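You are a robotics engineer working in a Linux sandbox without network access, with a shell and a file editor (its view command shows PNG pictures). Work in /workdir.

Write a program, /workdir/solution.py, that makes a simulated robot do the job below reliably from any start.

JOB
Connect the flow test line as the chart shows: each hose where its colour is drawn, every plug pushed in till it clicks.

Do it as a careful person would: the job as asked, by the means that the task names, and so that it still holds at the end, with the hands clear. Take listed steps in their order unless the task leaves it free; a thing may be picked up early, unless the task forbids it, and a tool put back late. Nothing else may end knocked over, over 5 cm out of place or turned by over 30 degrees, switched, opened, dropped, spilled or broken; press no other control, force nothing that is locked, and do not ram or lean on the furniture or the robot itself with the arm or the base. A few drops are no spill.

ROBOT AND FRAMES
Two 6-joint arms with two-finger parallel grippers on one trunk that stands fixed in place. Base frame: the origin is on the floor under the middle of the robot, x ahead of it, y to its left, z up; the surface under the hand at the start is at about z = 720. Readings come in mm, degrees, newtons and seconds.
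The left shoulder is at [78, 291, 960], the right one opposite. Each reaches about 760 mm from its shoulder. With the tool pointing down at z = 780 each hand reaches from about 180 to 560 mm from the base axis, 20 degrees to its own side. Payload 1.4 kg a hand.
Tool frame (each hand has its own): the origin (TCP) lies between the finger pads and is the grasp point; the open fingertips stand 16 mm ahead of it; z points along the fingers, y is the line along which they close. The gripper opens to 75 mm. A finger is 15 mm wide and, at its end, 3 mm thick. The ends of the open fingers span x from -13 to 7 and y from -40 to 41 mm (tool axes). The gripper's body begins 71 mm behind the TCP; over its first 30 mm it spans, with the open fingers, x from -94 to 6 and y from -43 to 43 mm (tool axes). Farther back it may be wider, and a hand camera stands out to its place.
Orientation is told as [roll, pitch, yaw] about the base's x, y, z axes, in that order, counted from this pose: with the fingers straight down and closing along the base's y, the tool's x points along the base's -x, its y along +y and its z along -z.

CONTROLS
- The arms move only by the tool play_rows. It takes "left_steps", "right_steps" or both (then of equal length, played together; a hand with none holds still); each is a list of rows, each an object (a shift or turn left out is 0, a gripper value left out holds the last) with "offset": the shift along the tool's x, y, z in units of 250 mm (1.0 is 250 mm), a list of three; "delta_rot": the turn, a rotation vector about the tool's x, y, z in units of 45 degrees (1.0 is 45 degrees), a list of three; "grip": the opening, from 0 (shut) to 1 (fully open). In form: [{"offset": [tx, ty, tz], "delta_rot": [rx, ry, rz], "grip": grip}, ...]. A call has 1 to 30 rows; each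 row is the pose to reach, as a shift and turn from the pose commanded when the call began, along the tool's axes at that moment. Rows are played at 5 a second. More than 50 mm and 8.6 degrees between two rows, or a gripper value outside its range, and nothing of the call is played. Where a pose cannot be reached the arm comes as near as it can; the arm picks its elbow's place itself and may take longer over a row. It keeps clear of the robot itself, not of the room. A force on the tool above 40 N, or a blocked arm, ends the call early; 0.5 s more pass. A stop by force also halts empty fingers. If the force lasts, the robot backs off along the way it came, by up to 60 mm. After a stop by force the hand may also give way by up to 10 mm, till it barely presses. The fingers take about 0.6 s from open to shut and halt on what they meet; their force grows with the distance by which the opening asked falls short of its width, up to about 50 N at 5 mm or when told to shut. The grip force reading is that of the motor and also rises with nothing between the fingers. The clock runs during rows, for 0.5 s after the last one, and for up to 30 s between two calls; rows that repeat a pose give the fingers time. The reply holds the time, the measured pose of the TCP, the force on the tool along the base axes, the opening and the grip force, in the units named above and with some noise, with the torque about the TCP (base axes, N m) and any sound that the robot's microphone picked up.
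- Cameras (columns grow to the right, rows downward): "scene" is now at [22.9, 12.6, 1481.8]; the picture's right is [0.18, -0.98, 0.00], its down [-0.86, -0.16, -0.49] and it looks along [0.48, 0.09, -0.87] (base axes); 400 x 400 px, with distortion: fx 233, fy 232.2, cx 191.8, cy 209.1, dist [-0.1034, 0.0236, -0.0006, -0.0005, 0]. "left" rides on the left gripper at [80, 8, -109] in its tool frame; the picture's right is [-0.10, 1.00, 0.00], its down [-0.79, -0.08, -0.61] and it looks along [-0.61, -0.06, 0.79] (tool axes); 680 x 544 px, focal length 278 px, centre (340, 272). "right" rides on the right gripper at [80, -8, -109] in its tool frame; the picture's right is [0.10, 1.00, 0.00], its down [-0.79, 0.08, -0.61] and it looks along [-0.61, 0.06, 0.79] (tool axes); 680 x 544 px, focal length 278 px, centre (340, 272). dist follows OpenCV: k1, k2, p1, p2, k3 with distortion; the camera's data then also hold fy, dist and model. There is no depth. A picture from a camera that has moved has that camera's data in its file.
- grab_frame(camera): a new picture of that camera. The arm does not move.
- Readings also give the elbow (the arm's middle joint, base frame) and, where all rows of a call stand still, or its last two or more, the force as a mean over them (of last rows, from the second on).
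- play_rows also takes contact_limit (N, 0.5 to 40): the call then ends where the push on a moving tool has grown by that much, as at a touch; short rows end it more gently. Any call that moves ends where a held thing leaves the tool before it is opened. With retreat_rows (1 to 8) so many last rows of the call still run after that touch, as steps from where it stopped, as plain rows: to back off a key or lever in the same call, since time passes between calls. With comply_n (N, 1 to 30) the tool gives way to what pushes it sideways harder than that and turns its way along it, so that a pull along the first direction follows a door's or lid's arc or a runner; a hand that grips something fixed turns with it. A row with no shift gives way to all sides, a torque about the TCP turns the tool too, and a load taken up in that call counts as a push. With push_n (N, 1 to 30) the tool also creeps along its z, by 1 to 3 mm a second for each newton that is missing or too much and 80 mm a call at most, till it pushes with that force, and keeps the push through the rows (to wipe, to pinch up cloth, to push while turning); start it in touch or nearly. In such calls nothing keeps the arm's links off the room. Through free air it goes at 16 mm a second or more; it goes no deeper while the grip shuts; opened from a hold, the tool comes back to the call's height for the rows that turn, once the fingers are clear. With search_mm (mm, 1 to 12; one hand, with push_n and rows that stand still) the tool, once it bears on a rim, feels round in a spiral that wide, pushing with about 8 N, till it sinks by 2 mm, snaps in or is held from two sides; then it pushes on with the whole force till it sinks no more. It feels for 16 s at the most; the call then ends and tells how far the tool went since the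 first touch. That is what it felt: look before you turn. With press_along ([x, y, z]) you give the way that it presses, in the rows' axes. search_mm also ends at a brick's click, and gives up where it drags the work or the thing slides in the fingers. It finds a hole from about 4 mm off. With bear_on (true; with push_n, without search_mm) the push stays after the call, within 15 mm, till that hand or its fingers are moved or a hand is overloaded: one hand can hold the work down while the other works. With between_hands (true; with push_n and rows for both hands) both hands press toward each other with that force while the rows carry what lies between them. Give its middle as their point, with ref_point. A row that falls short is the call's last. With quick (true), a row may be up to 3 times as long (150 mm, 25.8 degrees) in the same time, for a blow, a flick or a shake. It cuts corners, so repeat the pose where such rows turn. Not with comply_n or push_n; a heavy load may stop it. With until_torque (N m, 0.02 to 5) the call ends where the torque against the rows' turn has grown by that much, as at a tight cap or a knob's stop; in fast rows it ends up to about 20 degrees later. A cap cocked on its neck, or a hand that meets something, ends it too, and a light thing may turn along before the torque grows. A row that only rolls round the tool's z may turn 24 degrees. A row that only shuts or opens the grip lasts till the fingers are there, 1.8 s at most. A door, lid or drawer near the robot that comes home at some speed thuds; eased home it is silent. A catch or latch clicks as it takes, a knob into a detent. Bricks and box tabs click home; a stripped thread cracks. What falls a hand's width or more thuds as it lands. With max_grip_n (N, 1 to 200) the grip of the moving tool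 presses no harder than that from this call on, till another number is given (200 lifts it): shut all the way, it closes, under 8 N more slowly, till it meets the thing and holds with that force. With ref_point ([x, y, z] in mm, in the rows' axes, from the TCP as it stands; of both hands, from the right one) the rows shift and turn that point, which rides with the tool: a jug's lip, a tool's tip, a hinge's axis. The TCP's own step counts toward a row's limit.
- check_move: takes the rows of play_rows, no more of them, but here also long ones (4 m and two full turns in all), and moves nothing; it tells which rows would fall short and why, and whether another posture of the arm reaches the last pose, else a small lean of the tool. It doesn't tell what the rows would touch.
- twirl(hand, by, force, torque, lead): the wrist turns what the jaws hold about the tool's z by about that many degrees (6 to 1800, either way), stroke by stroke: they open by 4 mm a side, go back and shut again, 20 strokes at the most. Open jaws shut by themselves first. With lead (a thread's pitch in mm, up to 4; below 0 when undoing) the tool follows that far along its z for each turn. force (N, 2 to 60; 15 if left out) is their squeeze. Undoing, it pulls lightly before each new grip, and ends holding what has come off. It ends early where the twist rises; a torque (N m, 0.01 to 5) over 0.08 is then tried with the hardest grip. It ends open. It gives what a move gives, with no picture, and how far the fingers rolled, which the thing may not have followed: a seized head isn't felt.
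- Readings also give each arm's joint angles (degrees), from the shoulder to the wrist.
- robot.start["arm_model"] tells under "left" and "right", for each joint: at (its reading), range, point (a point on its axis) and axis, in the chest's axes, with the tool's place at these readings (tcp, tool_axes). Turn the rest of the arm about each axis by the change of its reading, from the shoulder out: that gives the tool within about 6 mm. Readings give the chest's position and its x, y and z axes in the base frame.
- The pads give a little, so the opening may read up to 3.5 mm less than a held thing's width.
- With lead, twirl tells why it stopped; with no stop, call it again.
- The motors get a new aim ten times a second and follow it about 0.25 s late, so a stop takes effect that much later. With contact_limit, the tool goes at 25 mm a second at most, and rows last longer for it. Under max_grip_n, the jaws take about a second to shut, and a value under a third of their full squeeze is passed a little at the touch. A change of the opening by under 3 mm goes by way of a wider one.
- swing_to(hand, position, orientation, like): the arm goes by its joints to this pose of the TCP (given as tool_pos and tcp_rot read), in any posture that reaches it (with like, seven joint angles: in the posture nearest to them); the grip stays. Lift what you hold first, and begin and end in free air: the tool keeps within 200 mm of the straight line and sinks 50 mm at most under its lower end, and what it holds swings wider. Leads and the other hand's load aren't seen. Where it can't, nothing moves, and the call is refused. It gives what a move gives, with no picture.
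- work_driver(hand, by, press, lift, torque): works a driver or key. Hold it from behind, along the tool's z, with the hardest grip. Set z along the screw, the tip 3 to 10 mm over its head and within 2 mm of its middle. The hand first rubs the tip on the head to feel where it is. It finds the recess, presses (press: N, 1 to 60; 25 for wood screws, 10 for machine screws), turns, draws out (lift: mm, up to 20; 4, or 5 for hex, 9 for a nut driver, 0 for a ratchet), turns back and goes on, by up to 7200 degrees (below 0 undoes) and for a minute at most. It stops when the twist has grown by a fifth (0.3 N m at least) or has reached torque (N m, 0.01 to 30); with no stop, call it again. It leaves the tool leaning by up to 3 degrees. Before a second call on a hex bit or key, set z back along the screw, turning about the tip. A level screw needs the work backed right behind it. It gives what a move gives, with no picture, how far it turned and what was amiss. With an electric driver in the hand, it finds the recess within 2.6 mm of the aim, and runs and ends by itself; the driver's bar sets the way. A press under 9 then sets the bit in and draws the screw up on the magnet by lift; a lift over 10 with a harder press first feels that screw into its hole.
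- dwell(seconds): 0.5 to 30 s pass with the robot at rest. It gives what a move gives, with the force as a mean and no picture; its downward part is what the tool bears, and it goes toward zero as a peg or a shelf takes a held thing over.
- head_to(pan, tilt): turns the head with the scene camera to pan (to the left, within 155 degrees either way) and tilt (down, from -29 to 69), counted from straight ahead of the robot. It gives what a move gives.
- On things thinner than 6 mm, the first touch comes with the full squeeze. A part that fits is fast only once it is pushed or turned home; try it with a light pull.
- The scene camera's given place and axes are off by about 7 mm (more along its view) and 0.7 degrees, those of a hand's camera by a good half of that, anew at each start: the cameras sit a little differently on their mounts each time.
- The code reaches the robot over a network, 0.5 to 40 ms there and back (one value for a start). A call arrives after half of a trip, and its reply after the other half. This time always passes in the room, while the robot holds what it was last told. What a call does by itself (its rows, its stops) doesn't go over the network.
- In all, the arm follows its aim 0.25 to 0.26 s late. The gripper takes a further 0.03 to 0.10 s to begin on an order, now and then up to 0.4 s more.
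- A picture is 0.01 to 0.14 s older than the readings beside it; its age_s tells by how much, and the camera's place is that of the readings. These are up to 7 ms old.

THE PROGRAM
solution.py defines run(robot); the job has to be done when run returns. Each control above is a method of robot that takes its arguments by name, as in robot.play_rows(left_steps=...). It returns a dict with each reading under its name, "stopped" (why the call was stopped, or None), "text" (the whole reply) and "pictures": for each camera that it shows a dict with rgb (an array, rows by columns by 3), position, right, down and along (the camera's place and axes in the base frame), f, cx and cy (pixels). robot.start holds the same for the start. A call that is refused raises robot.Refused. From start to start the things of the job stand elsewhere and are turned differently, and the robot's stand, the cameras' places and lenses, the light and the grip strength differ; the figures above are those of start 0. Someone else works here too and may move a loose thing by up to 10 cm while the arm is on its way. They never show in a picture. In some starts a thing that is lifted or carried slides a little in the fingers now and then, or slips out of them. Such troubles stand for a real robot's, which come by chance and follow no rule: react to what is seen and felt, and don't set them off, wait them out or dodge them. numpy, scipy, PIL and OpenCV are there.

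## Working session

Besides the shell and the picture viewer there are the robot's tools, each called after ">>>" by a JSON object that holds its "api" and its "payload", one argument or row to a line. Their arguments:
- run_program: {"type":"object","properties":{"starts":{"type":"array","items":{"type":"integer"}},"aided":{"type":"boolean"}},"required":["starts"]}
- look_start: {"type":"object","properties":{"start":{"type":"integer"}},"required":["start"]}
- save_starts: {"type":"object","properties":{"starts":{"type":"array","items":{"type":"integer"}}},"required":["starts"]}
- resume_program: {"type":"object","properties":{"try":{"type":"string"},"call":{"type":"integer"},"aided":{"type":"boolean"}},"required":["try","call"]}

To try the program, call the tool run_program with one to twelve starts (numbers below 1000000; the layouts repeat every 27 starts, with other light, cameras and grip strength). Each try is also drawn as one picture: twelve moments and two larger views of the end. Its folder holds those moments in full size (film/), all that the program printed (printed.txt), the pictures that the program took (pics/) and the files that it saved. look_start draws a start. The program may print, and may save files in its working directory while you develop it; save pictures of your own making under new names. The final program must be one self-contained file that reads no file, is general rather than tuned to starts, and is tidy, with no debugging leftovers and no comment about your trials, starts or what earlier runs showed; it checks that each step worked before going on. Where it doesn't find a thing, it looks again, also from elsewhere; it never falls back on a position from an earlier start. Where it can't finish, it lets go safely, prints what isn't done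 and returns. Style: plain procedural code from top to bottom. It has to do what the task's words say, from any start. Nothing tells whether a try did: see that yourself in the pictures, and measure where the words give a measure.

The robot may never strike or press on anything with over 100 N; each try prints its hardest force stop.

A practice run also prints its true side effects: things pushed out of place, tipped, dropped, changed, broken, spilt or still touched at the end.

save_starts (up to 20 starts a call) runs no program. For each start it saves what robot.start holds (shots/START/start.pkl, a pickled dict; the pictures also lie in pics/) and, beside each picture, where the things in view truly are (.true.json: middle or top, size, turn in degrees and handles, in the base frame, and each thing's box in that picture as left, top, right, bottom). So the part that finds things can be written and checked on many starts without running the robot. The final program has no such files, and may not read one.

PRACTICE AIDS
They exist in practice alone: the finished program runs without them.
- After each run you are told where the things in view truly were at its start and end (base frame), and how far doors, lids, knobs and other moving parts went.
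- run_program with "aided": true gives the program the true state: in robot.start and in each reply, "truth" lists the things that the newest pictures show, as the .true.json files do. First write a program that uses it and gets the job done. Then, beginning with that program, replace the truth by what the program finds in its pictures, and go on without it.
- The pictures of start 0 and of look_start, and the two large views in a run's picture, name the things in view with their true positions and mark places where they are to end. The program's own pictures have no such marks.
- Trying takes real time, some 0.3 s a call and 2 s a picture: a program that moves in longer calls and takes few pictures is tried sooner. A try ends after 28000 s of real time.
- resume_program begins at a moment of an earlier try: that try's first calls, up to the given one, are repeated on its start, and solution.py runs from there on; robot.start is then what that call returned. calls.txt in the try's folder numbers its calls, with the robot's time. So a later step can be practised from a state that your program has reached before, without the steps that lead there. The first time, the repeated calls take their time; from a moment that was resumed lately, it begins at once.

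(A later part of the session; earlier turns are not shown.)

```bash
cd /workdir/dev; ls -la; cat build.sh; wc -l p*.py dbg.py; cat p1_geom.py
```

```text
total 216
drwxr-xr-x 2 agent agent  4096 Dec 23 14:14 .
drwxr-xr-x 7 agent agent  4096 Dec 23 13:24 ..
-rw-r--r-- 1 agent agent  1680 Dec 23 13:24 ba0.py
-rw-r--r-- 1 agent agent  5302 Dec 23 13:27 ba1.pkl
-rw-r--r-- 1 agent agent  5273 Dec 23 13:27 ba1.py
-rw-r--r-- 1 agent agent   608 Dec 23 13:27 ba2.pkl
-rw-r--r-- 1 agent agent  1835 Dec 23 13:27 ba2.py
-rw-r--r-- 1 agent agent   175 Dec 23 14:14 build.sh
-rw-r--r-- 1 agent agent  3358 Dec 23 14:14 dbg.py
-rw-r--r-- 1 agent agent  2366 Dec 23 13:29 e2.py
-rw-r--r-- 1 agent agent  3493 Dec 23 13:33 e3.py
-rw-r--r-- 1 agent agent  3839 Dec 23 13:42 e4.py
-rw-r--r-- 1 agent agent  4876 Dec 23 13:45 e5.py
-rw-r--r-- 1 agent agent  4550 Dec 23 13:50 e6.py
-rw-r--r-- 1 agent agent  2597 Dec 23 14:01 e7.py
-rw-r--r-- 1 agent agent  1475 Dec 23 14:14 lib.py
-rw-r--r-- 1 agent agent   675 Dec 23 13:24 mont.py
-rw-r--r-- 1 agent agent 11019 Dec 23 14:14 p1_geom.py
-rw-r--r-- 1 agent agent 13611 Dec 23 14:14 p2_plugs.py
-rw-r--r-- 1 agent agent  9643 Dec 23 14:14 p3_arm.py
-rw-r--r-- 1 agent agent  5469 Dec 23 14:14 p4_survey.py
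-rw-r--r-- 1 agent agent  9836 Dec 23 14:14 p5_plan.py
-rw-r--r-- 1 agent agent  8341 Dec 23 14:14 p6_work.py
-rw-r--r-- 1 agent agent  1536 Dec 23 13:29 t1.py
-rw-r--r-- 1 agent agent   869 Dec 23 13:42 t10.py
-rw-r--r-- 1 agent agent   868 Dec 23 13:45 t11.py
-rw-r--r-- 1 agent agent   754 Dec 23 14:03 t12.py
-rw-r--r-- 1 agent agent  1136 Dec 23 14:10 t13.py
-rw-r--r-- 1 agent agent   570 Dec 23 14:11 t14.py
-rw-r--r-- 1 agent agent  1728 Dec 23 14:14 t15.py
-rw-r--r-- 1 agent agent  1279 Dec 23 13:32 t2.py
-rw-r--r-- 1 agent agent   889 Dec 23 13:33 t3.py
-rw-r--r-- 1 agent agent   743 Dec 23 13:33 t4.py
-rw-r--r-- 1 agent agent  1160 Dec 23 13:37 t5.py
-rw-r--r-- 1 agent agent  1343 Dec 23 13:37 t6.py
-rw-r--r-- 1 agent agent  2366 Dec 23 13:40 t7.py
-rw-r--r-- 1 agent agent  1487 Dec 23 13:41 t8.py
-rw-r--r-- 1 agent agent   862 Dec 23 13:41 t9.py
cd /workdir; cat dev/p1_geom.py dev/p2_plugs.py dev/p3_arm.py dev/p4_survey.py dev/p5_plan.py dev/p6_work.py dev/dbg.py > solution.py; python3 -m py_compile solution.py; date
  238 p1_geom.py
  244 p2_plugs.py
  205 p3_arm.py
  109 p4_survey.py
  170 p5_plan.py
  187 p6_work.py
   51 dbg.py
 1204 total
"""Connect the flow test line: read the chart, then push each hose's two plugs home in their sockets.

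The work is done in the bench frame: its origin lies in the middle of the row of sockets, x points into
the instruments, y to the left and z up (mm). The arms' readings are too coarse for the sockets, so a hand
camera finds its own place in that frame from the instruments' fronts in each picture.
"""
import cv2
import numpy as np
from scipy import ndimage
from scipy.spatial import cKDTree
from scipy.spatial.transform import Rotation

# The instruments: sockets from left to right, the fronts' (left, right, top) edges, and the table top.
SOCKET_Y = np.array([177.5, 117.0, 73.0, 22.0, -22.0, -73.0, -117.0, -182.5])
FRONTS = [(211, 143, 85), (138, 52, 75), (43, -43, 60), (-52, -138, 80), (-147, -217, 70)]
TABLE_Z = -40.0
CHART_X = 150.0
DBG = {}
FRONT_AREA = (250.0, 110.0, 500.0, 180.0)
FRONT_SCALE = 2.0

HANDS = ("left", "right")
SIDE = {"left": 1, "right": -1}
TOOL_DOWN = np.diag([-1.0, 1.0, -1.0])


# ---------------------------------------------------------------- geometry

def frame(axes, origin):
    pose = np.eye(4)
    pose[:3, :3], pose[:3, 3] = axes, origin
    return pose


def turn(vector):
    return Rotation.from_rotvec(vector, degrees=True).as_matrix()


def turn_vector(axes):
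    return Rotation.from_matrix(axes).as_rotvec(degrees=True)


def carry(pose, points):
    return np.asarray(points, float) @ pose[:3, :3].T + pose[:3, 3]


def nudged(pose, change):
    """The pose shifted by change[:3] and turned about its own origin by change[3:]."""
    return frame(turn(change[3:]) @ pose[:3, :3], pose[:3, 3] + change[:3])


def shifted(pose, shift):
    return frame(pose[:3, :3], pose[:3, 3] + shift)


def raised(pose, height):
    """The pose lifted to this height, if it lies lower."""
    return shifted(pose, [0, 0, max(height - pose[2, 3], 0)])


def tool_pose(origin, lean, yaw=0.0, roll=0.0):
    """A tool pose with the fingers leaning forward from straight down."""
    return frame(turn([0, 0, yaw]) @ turn([roll, 0, 0]) @ turn([0, -lean, 0]) @ TOOL_DOWN, origin)


def project(view, points, camera=None):
    camera = view["camera"] if camera is None else camera
    local = (np.asarray(points, float) - camera[:3, 3]) @ camera[:3, :3]
    return local[..., :2] / np.maximum(local[..., 2:], 1.0) * view["f"] + view["centre"]


def sample(image, pixels, outside=0):
    pixels = np.clip(pixels, -9, 9999).astype(np.float32)
    return cv2.remap(image, pixels[..., 0], pixels[..., 1], cv2.INTER_LINEAR, borderValue=outside)


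def robust_fit(misses, change, doubt, spread):
    """The change, of about the size doubt, that makes the misses least; those beyond spread count little."""
    for _ in range(12):
        miss = misses(change)
        rates = np.array([(misses(change + step) - miss) / 1e-3 for step in 1e-3 * np.eye(len(change))])
        weighted = rates / (spread ** 2 + miss ** 2)
        step = np.linalg.solve(weighted @ rates.T + np.diag(1 / doubt ** 2), weighted @ miss + change / doubt ** 2)
        change = change - step
        if np.abs(step).max() < 0.02:
            break
    return change


# ---------------------------------------------------------------- where the camera is

def front_pixel(y, z):
    return (FRONT_AREA[0] - y) * FRONT_SCALE, (FRONT_AREA[1] - z) * FRONT_SCALE


def front_point(column, row):
    return np.stack([0.0 * column, FRONT_AREA[0] - column / FRONT_SCALE, FRONT_AREA[1] - row / FRONT_SCALE], -1)


def front_image(view, image, camera):
    """The instruments' fronts as seen square on."""
    columns, rows = np.meshgrid(np.arange(FRONT_AREA[2] * FRONT_SCALE), np.arange(FRONT_AREA[3] * FRONT_SCALE))
    return sample(image, project(view, front_point(columns, rows), camera))


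def peak_place(score, row, column):
    """The (column, row) of a peak of a score map, to a fraction of a pixel."""
    shifts = []
    for a, b, c in (score[row, column - 1:column + 2], score[row - 1:row + 2, column]):
        shifts.append(0.5 * (a - c) / min(a - 2 * b + c, -1e-9))
    return np.array([column, row]) + shifts


def fit_camera(view, points, pixels, guess, first=None, spread=0.3, trust=(8.0, 2.0)):
    """The camera pose near the guess that puts the points at the pixels, and each point's miss."""
    def misses(change):
        return project(view, points, nudged(guess, change)) - pixels

    change = np.zeros(6)
    if first is not None:
        change = np.concatenate([first[:3, 3] - guess[:3, 3], turn_vector(first[:3, :3] @ guess[:3, :3].T)])
    change = robust_fit(lambda change: misses(change).ravel(), change, np.repeat(trust, 3), spread)
    return nudged(guess, change), np.linalg.norm(misses(change), axis=1)


def socket_marks(view, camera):
    """Points of the fronts that look like a socket: a dark hole in a brass ring."""
    rgb = front_image(view, view["rgb"], camera)
    radius = np.hypot(*np.mgrid[-22:23, -22:23]) / FRONT_SCALE
    hole = cv2.GaussianBlur((radius > 3.5).astype(np.float32), (0, 0), 1.5)[8:-8, 8:-8]
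    ring = cv2.GaussianBlur(((radius > 4.5) & (radius < 8.7)).astype(np.float32), (0, 0), 1.5)
    dark = np.pad(cv2.matchTemplate(rgb[..., 0], hole, cv2.TM_CCOEFF_NORMED), 14)
    brass = np.pad(cv2.matchTemplate(rgb[..., :2].mean(2) - rgb[..., 2], ring, cv2.TM_CCOEFF_NORMED), 22)
    peaks = np.argwhere((dark == ndimage.maximum_filter(dark, 15)) & (dark > 0.65) & (brass > 0.4))
    places = np.array([peak_place(dark, *peak) for peak in peaks[:60]]).reshape(-1, 2)
    return front_point(places[:, 0], places[:, 1])


def find_socket_row(view, guess):
    """The camera pose from the row of empty sockets, starting from a rough guess; None if it is not seen."""
    marks = socket_marks(view, guess)
    share = (SOCKET_Y - SOCKET_Y[0]) / (SOCKET_Y[-1] - SOCKET_Y[0])
    for first in marks:
        for last in marks[marks[:, 1] < first[1] - 200]:
            apart = np.linalg.norm(first + share[:, None, None] * (last - first) - marks, axis=2)
            seen = apart.min(1) < 15
            if seen.sum() < 7:
                continue
            sockets = np.outer(SOCKET_Y[seen], [0, 1, 0])
            pixels = project(view, marks[apart.argmin(1)[seen]], guess)
            camera, _ = fit_camera(view, sockets, pixels, guess, spread=30.0, trust=(9000.0, 200.0))
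            camera, misses = fit_camera(view, sockets, pixels, guess, camera, trust=(300.0, 4.0))
            if misses.max() < 0.8:
                return camera
    return None


def set_upright(view, camera):
    """Turn a camera pose about the row of sockets till the instruments' sides stand upright."""
    rows = slice(int(front_pixel(0, 33)[1]), int(front_pixel(0, -33)[1]))
    sides = [int(front_pixel(y, 0)[0]) for front in FRONTS for y in front[:2]]
    for angles in (np.arange(-9, 9.1, 1.0), np.arange(-1.5, 1.6, 0.25)):
        sharpness = []
        for angle in angles:
            image = front_image(view, view["grey"], frame(turn([0, angle, 0]), [0, 0, 0]) @ camera)
            edges = np.diff(image[rows], axis=1).mean(0)
            sharpness.append(sum(np.sum(edges[side - 8:side + 8] ** 2) for side in sides))
        best = angles[np.argmax(sharpness)]
        near = np.abs(angles - best) <= 1.0
        curve = np.polyfit(angles[near], np.array(sharpness)[near], 2) if near.sum() > 2 else [0]
        if curve[0] < 0:
            best = np.clip(-curve[1] / (2 * curve[0]), best - 0.5, best + 0.5)
        camera = frame(turn([0, best, 0]), [0, 0, 0]) @ camera
    return camera


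def learn_landmarks(view, hidden):
    """Patches of the fronts (sockets, their labels, the names) by which later pictures are placed."""
    image = front_image(view, view["grey"], view["camera"])
    covered = front_image(view, 1 - hidden.astype(np.float32), view["camera"]) < 0.99
    spots = [(y, 0, 8, 8) for y in SOCKET_Y] + [(y + dy, -21, 9, 10) for y in SOCKET_Y for dy in (-7, 7)]
    for left, right, top in FRONTS:
        spots += [(y, top - drop, 10, 8) for y in np.linspace(left - 14, right + 14, 4) for drop in (11, 27)]
    landmarks = []
    for y, z, half_width, half_height in spots:
        column, row = (int(v) for v in front_pixel(y, z))
        across, up = int(half_width * FRONT_SCALE), int(half_height * FRONT_SCALE)
        box = np.s_[row - up:row + up + 1, column - across:column + across + 1]
        if not covered[box].any() and image[box].std() > 0.12 * image[box].mean():
            landmarks.append((column, row, cv2.GaussianBlur(image, (0, 0), 1.0)[box]))
    return landmarks


def match_landmarks(view, landmarks, camera, reach, least):
    """The landmarks found within reach (mm) of where this camera pose puts them: points and pixels."""
    margin = int(reach * FRONT_SCALE)
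    image = np.pad(cv2.GaussianBlur(front_image(view, view["grey"], camera), (0, 0), 0.7), margin)
    known, found = [], []
    for column, row, patch in landmarks:
        up, across = patch.shape[0] // 2, patch.shape[1] // 2
        window = image[row - up:row + up + 2 * margin + 1, column - across:column + across + 2 * margin + 1]
        score = cv2.matchTemplate(window, patch, cv2.TM_CCOEFF_NORMED)
        peak = np.unravel_index(np.argmax(score), score.shape)
        if least < score[peak] < 1.0 and 0 < min(peak) and max(peak) < 2 * margin:
            known.append((column, row))
            found.append(peak_place(score, *peak) - margin + (column, row))
    known, found = np.array(known, float).reshape(-1, 2), np.array(found).reshape(-1, 2)
    return front_point(*known.T), front_point(*found.T)


def place_camera(view, landmarks, guess):
    """The camera pose from the landmarks, or None where too few of them agree."""
    points, found = match_landmarks(view, landmarks, guess, 26, 0.7)
    if len(points) < 5:
        return None
    shifts = found - points
    slack = 2.0 + 0.06 * np.linalg.norm(points[:, None] - points, axis=2)
    alike = np.linalg.norm(shifts[:, None] - shifts, axis=2) < slack
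    agreed = alike[np.argmax(alike.sum(1))]
    camera = None
    for spread in (8.0, 1.0):
        camera, _ = fit_camera(view, points[agreed], project(view, found[agreed], guess), guess, camera, spread,
                               (8.0 * spread, 2.0 * spread))
    for reach in (6, 2):
        points, found = match_landmarks(view, landmarks, camera, reach, 0.85)
        if len(points) < 5:
            return None
        camera, misses = fit_camera(view, points, project(view, found, camera), guess, camera)
    view["dbg"] = (len(points), int((misses < 0.6).sum()), round(float(np.median(misses)), 2))
    return camera if np.sum(misses < 0.6) >= 5 else None


def make_view(picture):
    rgb = picture["rgb"].astype(np.float32)
    left, _, right = np.linalg.svd(np.column_stack([picture["right"], picture["down"], picture["along"]]))
    return {"rgb": rgb, "grey": rgb.mean(2), "f": picture["f"],
            "centre": np.array([picture["cx"], picture["cy"]]) - 0.5,
            "read": frame(left @ right, picture["position"])}
```

```bash
cd /workdir/dev; cat p2_plugs.py p3_arm.py
```

```text
# ---------------------------------------------------------------- plugs and hoses

# A plug's own frame lies in the middle of its coloured sleeve, with x toward the pin.
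COLOURS = ("red", "yellow", "green", "blue")
SLEEVE_RADIUS = 7.2
SLEEVE_HALF = 12.7
PIN_END = 23.0
NUT_END = -23.0
LYING_Z = TABLE_Z + 7.5

# A finger's outline in the tool's x and z, with its thickness there; the first point is its lowest corner.
FINGER = np.array([(6.5, 15.5, 3), (-3.5, 15.5, 3), (7, -4, 8), (-24, -7, 8), (9, -61, 30), (-44, -28, 18)])


def add_colours(view, balance):
    """Give a view each hose colour's strength per pixel, and a mask of that colour."""
    red, green, blue = np.moveaxis(cv2.GaussianBlur(view["rgb"] * balance, (0, 0), 0.7), 2, 0)
    strengths = (red - 1.5 * green + 0.5 * np.minimum(blue, green), np.minimum(red, green) - blue,
                 green - np.maximum(red, blue), blue - (np.maximum(red, green) + red) / 2)
    level = np.maximum(np.maximum(red, green), blue)
    levels = (1.2 * level + 20, 0.5 * level + 80, 0.5 * level + 30, 1.3 * level + 20)
    view["strength"], view["purity"], view["mask"] = {}, {}, {}
    for colour, strength, level in zip(COLOURS, strengths, levels):
        purity = np.maximum(strength, 0) / level
        sure = (purity > 0.18) & (strength > 0.4 * ndimage.maximum_filter(strength, 5))
        gloss = cv2.morphologyEx(np.uint8(sure), cv2.MORPH_CLOSE, np.ones((9, 9), np.uint8)) & (purity > 0.1)
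        view["strength"][colour], view["purity"][colour] = np.maximum(strength, 0), purity
        view["mask"][colour] = sure | (gloss > 0)


def finger_mask(view, mount, gap):
    """The pixels that the hand's own fingers and body hide."""
    mask = np.zeros(view["grey"].shape, np.uint8)
    for side in (1, -1):
        for part in (FINGER[:4], FINGER[2:]):
            points = [(x, side * (gap / 2 + y), z) for x, z, thickness in part for y in (0, thickness)]
            cv2.fillConvexPoly(mask, cv2.convexHull(np.round(project(view, points, mount)).astype(np.int32)), 1)
    body = [(x, y * (45 + gap / 3), z) for x in (6, -94) for y in (1, -1) for z in (-58, -130)]
    cv2.fillConvexPoly(mask, cv2.convexHull(project(view, body, mount).astype(np.int32)), 1)
    return cv2.dilate(mask, np.ones((3, 3), np.uint8)).astype(np.float32)


def plug_pose(middle, yaw, rise=0.0):
    return frame(turn([0, 0, yaw]) @ turn([0, -rise, 0]), middle)


def heading(plug):
    """A plug's yaw, and how far its pin points upward (degrees)."""
    return np.degrees(np.arctan2(plug[1, 0], plug[0, 0])), np.degrees(np.arcsin(np.clip(plug[2, 0], -1, 1)))


def sleeve_outline(view, plug):
    """Points (plug frame) on the sleeve's outline that nut and fingers leave free, with pixels and normals."""
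    angles = np.linspace(0, 2 * np.pi, 32, endpoint=False)
    rim = np.array([(x, SLEEVE_RADIUS * np.cos(a), SLEEVE_RADIUS * np.sin(a))
                    for x in (SLEEVE_HALF, -SLEEVE_HALF) for a in angles])
    flat = project(view, carry(plug, rim))
    hull = cv2.convexHull(flat.astype(np.float32), returnPoints=False)[:, 0]
    hull = np.append(hull, hull[0])
    sides = np.diff(flat[hull], axis=0)
    lengths = np.linalg.norm(sides, axis=1) + 1e-9
    along = np.append(0, np.cumsum(lengths))
    stops = np.linspace(0, along[-1], 60, endpoint=False)
    points = np.column_stack([np.interp(stops, along, axis) for axis in rim[hull].T])
    pixels = project(view, carry(plug, points))
    normals = (sides[:, ::-1] * (1, -1) / lengths[:, None])[np.searchsorted(along, stops, "right") - 1]
    nut = carry(plug, np.outer(np.linspace(-SLEEVE_HALF, NUT_END, 7), [1, 0, 0])) - view["camera"][:3, 3]
    rays = carry(plug, points) - view["camera"][:3, 3]
    rays /= np.linalg.norm(rays, axis=1, keepdims=True)
    free = np.linalg.norm(np.cross(rays[:, None], nut), axis=2).min(1) > 5.6
    free &= sample(view["hidden"], pixels[None], 1)[0] < 0.1
    return points[free], pixels[free], normals[free]


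def sleeve_edges(view, colour, plug, reach):
    """Where the sleeve's colour ends near its outline: outline points, edge pixels, normals, points tried."""
    points, pixels, normals = sleeve_outline(view, plug)
    if not len(points):
        return points, pixels, normals, 0
    scale = view["f"] / max((plug[:3, 3] - view["camera"][:3, 3]) @ view["camera"][:3, 2], 30.0)
    span = int(2 * max(reach * scale, 1.5))
    steps = np.arange(-span - 5, span + 6) / 2
    lines = pixels[:, None] + normals[:, None] * steps[:, None]
    strength, purity = sample(view["strength"][colour], lines), sample(view["purity"][colour], lines)
    drop = strength[:, 3:-7] - strength[:, 7:-3]
    ends = (purity[:, :-10] > 0.15) & (purity[:, 10:] < 0.5 * purity[:, :-10])
    ends &= drop == ndimage.maximum_filter1d(drop, 5, axis=1)
    ends[:, [0, -1]] = False
    best = np.argmax(ends * drop * (1 - 0.5 * (steps[5:-5] / steps[-6]) ** 2), axis=1)
    found = np.flatnonzero(ends[np.arange(len(best)), best])
    a, b, c = (drop[found, best[found] + k] for k in (-1, 0, 1))
    offsets = steps[5:-5][best[found]] + 0.25 * (a - c) / np.minimum(a - 2 * b + c, -1e-6)
    return points[found], pixels[found] + normals[found] * offsets[:, None], normals[found], len(points)


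def fit_plug(views, colour, guess, doubt, reaches=(5, 3, 1.5), first=None):
    """Fit a plug to its sleeve's outline; doubt is how far (x, y, z, rise, yaw) it may be from the guess.

    Returns the pose and, for each view, the share of the outline that was found on it."""
    def moved(change):
        return guess @ frame(turn([0, change[3], change[4]]), change[:3])

    def misses(change):
        plug = moved(change)
        return [np.sum((project(view, carry(plug, points)) - pixels) * normals, axis=1)
                for view, (points, pixels, normals, _) in zip(views, edges)]

    change = np.zeros(5)
    if first is not None:
        local = np.linalg.inv(guess) @ first
        change = np.append(local[:3, 3], turn_vector(local[:3, :3])[1:])
    for reach in reaches:
        edges = [sleeve_edges(view, colour, moved(change), reach) for view in views]
        change = robust_fit(lambda change: np.concatenate(misses(change)), change, doubt, 0.4 * reach)
    shares = [np.sum(np.abs(miss) < 0.9) / max(edge[3], 20) for miss, edge in zip(misses(change), edges)]
    return moved(change), shares


def pixel_rays(view, rows, columns):
    flat = (np.stack([columns, rows], -1) - view["centre"]) / view["f"]
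    return flat @ view["camera"][:3, :2].T + view["camera"][:3, 2]


def add_evidence(view):
    """Give a view a map for each colour: 1 on its hose, -1 on bare ground, 0 where nothing can be told."""
    rays, eye = pixel_rays(view, *np.indices(view["grey"].shape)), view["camera"][:3, 3]
    _, y, z = np.moveaxis(eye - rays * eye[0] / np.maximum(rays[..., :1], 1e-3), 2, 0)
    seen = (z < 34) & (view["hidden"] == 0)
    brass = np.any([np.hypot(y - socket, z) < 10.5 for socket in SOCKET_Y], axis=0)
    bare = seen & ~np.any(list(view["mask"].values()), axis=0)
    view["evidence"] = {colour: (mask & seen & ~(brass & (colour == "yellow"))).astype(np.float32) - bare
                        for colour, mask in view["mask"].items()}


def spots_behind(view, mask, heights):
    """For each pixel of the mask the points of its ray at these heights, and which lie over the bench."""
    rays, eye = pixel_rays(view, *np.nonzero(mask))[:30000], view["camera"][:3, 3]
    spots = eye + rays[:, None] * ((heights - eye[2]) / np.minimum(rays[:, 2:], -0.05))[..., None]
    return spots, (spots[..., 0] < -2) & (np.abs(spots[..., 1]) < 330)


def trace_hose(views, colour):
    """Points along the middle of a hose, where two views agree; of several such along a ray, the lowest."""
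    heights = np.arange(TABLE_Z + 3, 75, 1.5)
    traces = []
    for view, other in (views, views[::-1]):
        width = cv2.distanceTransform(np.uint8(view["evidence"][colour] > 0), cv2.DIST_L2, 5)
        middle = (width > 0) & (width < 12) & (width > ndimage.maximum_filter(width, 3) - 0.5)
        if not middle.any():
            return np.zeros((0, 3))
        spots, over_bench = spots_behind(view, middle, heights)
        match = sample(cv2.GaussianBlur(other["evidence"][colour], (0, 0), 1.2), project(other, spots))
        peaks = (match == ndimage.maximum_filter1d(match, 3, axis=1)) & (match > 0.2)
        peaks[:, 0] |= np.abs(match[:, 0]) < 0.2
        rank = (np.minimum(match, 0.4) + 1 - 0.002 * heights) * (peaks & over_bench)
        traces.append(spots[np.arange(len(spots)), rank.argmax(1)][rank.max(1) > 0])
    points = np.concatenate([trace[(trace[:, 2] < LYING_Z) | (cKDTree(other).query(trace)[0] < 5)]
                             for trace, other in (traces, traces[::-1])])
    return points[cKDTree(points).query(points, 8)[0][:, -1] < 6]


def plug_likeness(views, colour, middles, axes):
    """How well a plug at each middle, turned in each way, explains the views; 1 is the best."""
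    probes = [(x, y, 0, 0.4 / 15) for x in (-10, -5, 0, 5, 10) for y in (-4.5, 0, 4.5)]
    probes += [(x, y, 0, -0.15 / 4) for x in (-7, 7) for y in (-10.5, 10.5)]
    probes += [(20, y, 4, -0.1 / 3) for y in (-4, 0, 4)] + [(-18, y, 4, -0.15 / 3) for y in (-3, 0, 3)]
    probes += [(x, 0, 0, 0.14 / 3) for x in (-27, -31, -35)] + [(-27, y, 0, -0.03) for y in (-7, 7)]
    probes = np.array(probes)
    points = middles[:, None] + (probes[:, :3] @ np.swapaxes(axes, 1, 2)).reshape(-1, 3)
    seen = np.mean([sample(view["evidence"][colour], project(view, points)) for view in views], axis=0)
    return seen.reshape(len(middles), len(axes), -1) @ probes[:, 3]


def sleeve_spots(views, colour):
    """Points that lie well inside a patch of this colour in both views, or on the table and in one."""
    heights = np.arange(LYING_Z, 45, 3.0)
    thick = []
    for view in views:
        depth = (LYING_Z - view["camera"][2, 3]) / np.minimum(pixel_rays(view, *np.indices(view["grey"].shape))[..., 2], -0.1)
        width = cv2.distanceTransform(np.uint8(view["evidence"][colour] >= 0), cv2.DIST_L2, 5)
        thick.append((width - 0.5) * depth / view["f"] > 3.8)
    found = [np.zeros((0, 3))]
    for a, b in ((0, 1), (1, 0)):
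        spots, over_bench = spots_behind(views[a], thick[a] & (views[a]["evidence"][colour] > 0), heights)
        if len(spots):
            match = sample(np.where(thick[b], views[b]["evidence"][colour], -1), project(views[b], spots))
            found.append(spots[over_bench & (match > np.where(heights > LYING_Z, 0.3, -0.3))])
    spots = np.concatenate(found)
    return spots[np.unique(np.round(spots / 2.5), axis=0, return_index=True)[1]]


def find_plugs(views, colour, seated):
    """The loose plugs of a colour, given those that are seated."""
    spots = sleeve_spots(views, colour)
    if len(seated) == 2 or not len(spots):
        return []
    ways = np.array([plug_pose([0, 0, 0], yaw, rise)[:3, :3] for yaw in range(0, 360, 15) for rise in (0, -30, 30)])
    likeness = np.concatenate([plug_likeness(views, colour, part, ways)
                               for part in np.array_split(spots, len(spots) // 300 + 1)])
    likeness[np.abs(ways[:, 2, 0]) * 10 > spots[:, 2:] - LYING_Z + 1] = 0
    best, candidates = likeness.max(1) - 0.001 * (spots[:, 2] - LYING_Z), []
    while best.max() > 0.35 and len(candidates) < 12:
        index = best.argmax()
        best[np.linalg.norm(spots - spots[index], axis=1) < 9] = 0
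        guess = frame(ways[likeness[index].argmax()], spots[index])
        plug, shares = fit_plug(views, colour, guess, np.array([5, 5, 1.5, 8, 15.0]), (4, 2.5, 2))
        merit = plug_likeness(views, colour, plug[None, :3, 3], plug[None, :3, :3])[0, 0] + np.mean(shares)
        candidates.append((merit - 0.003 * abs(plug[2, 3] - LYING_Z), plug))
    plugs = list(seated)
    for merit, plug in sorted(candidates, key=lambda candidate: -candidate[0]):
        if merit > 0.95 and len(plugs) < 2 and not any(in_line(views, plug, other) for other in plugs):
            plugs.append(plug)
    DBG[colour] = (len(spots), [round(float(m), 2) for m, _ in candidates])
    return plugs[len(seated):]


def in_line(views, plug, other):
    """Whether two plugs take up the same place in one of the views."""
    for view in views:
        ray = plug[:3, 3] - view["camera"][:3, 3]
        sleeve = carry(other, np.outer([-9, -4.5, 0, 4.5, 9], [1, 0, 0])) - view["camera"][:3, 3]
        if np.linalg.norm(np.cross(ray, sleeve), axis=1).min() < 6 * np.linalg.norm(ray):
            return True
    return False


def read_chart(view):
    """The colour drawn at each socket, from the rows of the chart that cut eight lines; None if unclear."""
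    y, z = np.meshgrid(np.arange(260, -260, -0.5), np.arange(300, 110, -1.0))
    votes = []
    for slope in np.arange(-0.06, 0.07, 0.02):
        pixels = project(view, np.stack([np.full_like(y, CHART_X), y, z + slope * y], -1))
        masks = [sample(np.float32(view["mask"][colour]), pixels) > 0.5 for colour in COLOURS]
        for row in zip(*masks):
            runs = [(run.start, run.stop - run.start, colour) for colour, line in zip(COLOURS, row)
                    for run, in ndimage.find_objects(ndimage.label(line)[0]) if run.stop - run.start > 6]
            order = tuple(colour for _, _, colour in sorted(runs))
            if sorted(order) == sorted(COLOURS * 2) and all(width < 34 for _, width, _ in runs):
                votes.append(order)
    chart = max(set(votes), key=votes.count, default=None)
    DBG["chart"] = (len(votes), votes.count(chart))
    return chart if votes.count(chart) > max(10, 0.8 * len(votes)) else None


# ---------------------------------------------------------------- the arms

JOINTS = [0, 1, 3, 4, 5, 6]
STIFFNESS = np.array([80.0, 80.0, 80.0, 10.0, 10.0, 10.0])  # N m per radian
FRICTION = np.array([0.25, 0.85, 0.5, 0.4, 0.3, 0.35])  # degrees by which a joint trails its aim
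BASE_PLAY = 0.15  # degrees to either side in the first joint's gear


def cross_matrix(v):
    return np.array([[0, -v[2], v[1]], [v[2], 0, -v[0]], [-v[1], v[0], 0]])


def read_pose(arm, joints):
    """The tool's pose in the base frame at these motor angles, and its change per degree of each."""
    pose, axes, points = arm["chest"], [], []
    for axis, point, angle in zip(arm["axes"], arm["points"], np.radians(joints - arm["rest"])):
        axes.append(pose[:3, :3] @ axis)
        points.append(carry(pose, point))
        skew = cross_matrix(axis)
        swing = np.eye(3) + np.sin(angle) * skew + (1 - np.cos(angle)) * skew @ skew
        pose = pose @ frame(swing, point - swing @ point)
    pose = pose @ arm["tool"]
    return pose, np.hstack([np.radians(np.cross(axes, pose[:3, 3] - points)), axes]).T


def true_pose(arm, joints=None):
    """The tool's pose in the bench frame, corrected by what the pictures have shown so far."""
    joints = arm["joints"] if joints is None else joints
    return nudged(read_pose(arm, joints + arm["error"][6:])[0], arm["error"][:6])


def between(start, end):
    return np.concatenate([end[:3, 3] - start[:3, 3], turn_vector(end[:3, :3] @ start[:3, :3].T)])


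def solve_joints(arm, target, joints):
    """The joint angles near the given ones that bring the tool to a bench pose; None if out of reach."""
    for _ in range(30):
        miss = between(true_pose(arm, joints), target)
        if np.abs(miss).max() < 0.02:
            return joints
        rates = read_pose(arm, joints)[1]
        step = np.linalg.solve(rates.T @ rates + 1e-3 * np.eye(6), rates.T @ miss)
        joints = np.clip(joints + step / max(1.0, np.abs(step).max() / 20), *arm["limits"])
    return None


def new_arm(start, hand):
    model = start["arm_model"][hand]
    axes = np.array(model["axis"])[JOINTS]
    square = Rotation.from_matrix([np.transpose(start["chest axes"]), np.transpose(model["tool_axes"])]).as_matrix()
    arm = {"hand": hand, "chest": frame(square[0], start["chest position"]), "tool": frame(square[1], model["tcp"]),
           "axes": axes / np.linalg.norm(axes, axis=1, keepdims=True), "points": np.array(model["point"])[JOINTS],
           "rest": np.array(model["at"])[JOINTS], "limits": (np.array(model["range"])[JOINTS] + (1.5, -1.5)).T,
           "error": np.zeros(12), "doubt": np.diag(np.repeat([150.0, 1.0, 2.5], [3, 3, 6]) ** 2),
           "way": np.zeros(6), "trim": np.zeros(6), "play": 0.0, "aim": None, "landmarks": [], "balance": 1.0}
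    arm["motors"] = arm["seen at"] = arm["rest"]
    arm["mount"] = np.linalg.inv(arm["chest"] @ arm["tool"]) @ make_view(start["pictures"][hand])["read"]
    take_readings(arm, start)
    return arm


def take_readings(arm, reply):
    hand = arm["hand"]
    motors = np.array(reply[hand + "_joint angles"])[JOINTS]
    axes = Rotation.from_euler("xyz", reply[hand + "_tcp_rot"], degrees=True).as_matrix() @ TOOL_DOWN
    pose, rates = read_pose(arm, motors)
    weights = np.repeat([0.3, 1.0], 3)
    miss = between(pose, frame(axes, reply[hand + "_tool_pos"])) * weights
    motors += np.linalg.lstsq(np.vstack([rates * weights[:, None], np.eye(6)]), np.append(miss, np.zeros(6)), None)[0]
    arm["play"] = np.clip(arm["play"] - (motors[0] - arm["motors"][0]), -BASE_PLAY, BASE_PLAY)
    arm["motors"], arm["joints"] = motors, motors + np.eye(6)[0] * arm["play"]
    arm["gap"] = reply[hand + "_finger_gap"]


def learn_error(arm, tool):
    """Take a seen tool pose into the estimate of the bench's place and the joints' offsets."""
    travel = min(np.linalg.norm(arm["joints"] - arm["seen at"]) / 40, 1.0)
    arm["doubt"] += np.diag(np.repeat([0.5 + travel, 0.1 + 0.3 * travel, 0.1 * travel], [3, 3, 6]) ** 2)
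    effect = np.hstack([np.eye(6), read_pose(arm, arm["joints"])[1]])
    noise = np.diag(np.repeat([0.1, 0.05], 3) ** 2)
    gain = arm["doubt"] @ effect.T @ np.linalg.inv(effect @ arm["doubt"] @ effect.T + noise)
    for _ in range(2):
        arm["error"] = arm["error"] + gain @ between(true_pose(arm), tool)
    arm["doubt"] = arm["doubt"] - gain @ effect @ arm["doubt"]
    arm["seen at"] = arm["joints"]


def reset_aim(cell, arm):
    """Make the commanded pose known again by sending the arm to where it is."""
    pose = read_pose(arm, np.clip(arm["motors"], *arm["limits"]))[0]
    angles = Rotation.from_matrix(pose[:3, :3] @ TOOL_DOWN).as_euler("xyz", degrees=True)
    arm["aim"], arm["trim"] = pose, np.zeros(6)
    try:
        take_readings(arm, cell["robot"].swing_to(hand=arm["hand"], position=pose[:3, 3].tolist(),
                                                  orientation=angles.tolist()))
        arm["aim lost"] = False
    except cell["robot"].Refused:
        arm["aim lost"] = True


def play_poses(cell, arm, poses, gap=None):
    """Command these poses (base frame), one a row. False if the call was stopped."""
    for begin in range(0, len(poses), 30):
        steps = [np.linalg.inv(arm["aim"]) @ pose for pose in poses[begin:begin + 30]]
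        rows = [{"offset": (step[:3, 3] / 250).tolist(), "delta_rot": (turn_vector(step[:3, :3]) / 45).tolist(),
                 **({} if gap is None else {"grip": float(gap) / 75})} for step in steps]
        reply = cell["robot"].play_rows(**{arm["hand"] + "_steps": rows})
        take_readings(arm, reply)
        cell["clicked"] |= any(sound in str(reply.get("heard")) for sound in ("snap", "click"))
        arm["aim"] = poses[begin + len(rows) - 1]
        if reply["stopped"] or "short" in reply["text"]:
            reset_aim(cell, arm)
            return False
    return True


def play(cell, arm, aims, gap=None):
    """Send the motors through these joint angles. False if the call was stopped."""
    poses, last = [], arm["aim"]
    for joints in aims:
        change = between(last, read_pose(arm, joints)[0])
        count = int(max(np.linalg.norm(change[:3]) / 48, np.linalg.norm(change[3:]) / 8.3)) + 1
        poses += [nudged(last, change * (k + 1) / count) for k in range(count)]
        last = poses[-1]
    return play_poses(cell, arm, poses, gap)


def joint_path(arm, poses, speed):
    """Joint angles, one set a row, along straight lines through the poses; None if out of reach."""
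    path, joints, here = [], arm["joints"], true_pose(arm)
    for pose in poses:
        change = between(here, pose)
        count = int(max(np.linalg.norm(change[:3]) * 5 / speed, np.linalg.norm(change[3:]) / min(speed / 8, 7))) + 1
        for k in range(count):
            joints = solve_joints(arm, nudged(here, change * (k + 1) / count), joints)
            if joints is None:
                return None
            path.append(joints)
        here = pose
    return path


def follow(cell, arm, path, gap=None):
    """Drive along a joint path, leading each joint by its friction. False if the arm did not get there."""
    if arm["aim lost"]:
        reset_aim(cell, arm)
    aims, farthest, way = [], arm["joints"], arm["way"]
    for joints in path:
        way = np.where(np.abs(joints - farthest) > 0.1, np.sign(joints - farthest), way)
        farthest = np.where((joints - farthest) * way > 0, joints, farthest)
        aims.append(joints + way * (FRICTION + np.eye(6)[0] * BASE_PLAY) + arm["trim"])
    arm["way"] = way
    if not play(cell, arm, aims, gap):
        return False
    if np.abs(path[-1] - arm["joints"]).max() > 3:
        reset_aim(cell, arm)
        return False
    return True


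def move(cell, arm, poses, speed=180.0, gap=None):
    """Take the tool through bench poses at a speed in mm a second. False if it did not get there."""
    path = joint_path(arm, poses, speed)
    arm["trim"] = np.zeros(6)
    return path is not None and follow(cell, arm, path + path[-1:], gap)


def creep(cell, arm, poses, speed=25.0):
    """A short, exact move; what it misses its end by trims the next one. False if it did not get there."""
    path = joint_path(arm, poses, speed)
    if path is None or not follow(cell, arm, path):
        return False
    arm["trim"] = np.clip(arm["trim"] + 0.5 * (path[-1] - arm["joints"]), -1.5, 1.5)
    return True


def set_gap(cell, arm, gap):
    """Open or shut the fingers with the arm's aim left as it is."""
    return play_poses(cell, arm, [arm["aim"]] * 2, gap) or play_poses(cell, arm, [arm["aim"]] * 2, gap)


def pressing(arm, joints, point, force):
    """The aim at which the arm, held at these joints, exerts a force (N) at a bench point and no torque."""
    lever = (point - true_pose(arm, joints)[:3, 3]) / 1000
    rates = read_pose(arm, joints)[1]
    torques = np.degrees(rates[:3]).T @ force / 1000 + rates[3:].T @ np.cross(lever, force)
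    return np.clip(joints + np.degrees(torques / STIFFNESS), *arm["limits"])


def look(cell, arm):
    """A picture by this hand's camera, placed in the bench frame by the landmarks where they are seen."""
    view = make_view(cell["robot"].grab_frame(camera=arm["hand"])["pictures"][arm["hand"]])
    view["camera"] = true_pose(arm) @ arm["mount"]
    view["hidden"] = finger_mask(view, arm["mount"], arm["gap"])
    camera = place_camera(view, arm["landmarks"], view["camera"])
    view["placed"] = camera is not None
    if view["placed"]:
        view["camera"] = camera
        learn_error(arm, camera @ np.linalg.inv(arm["mount"]))
    add_colours(view, arm["balance"])
    add_evidence(view)
    return view
```

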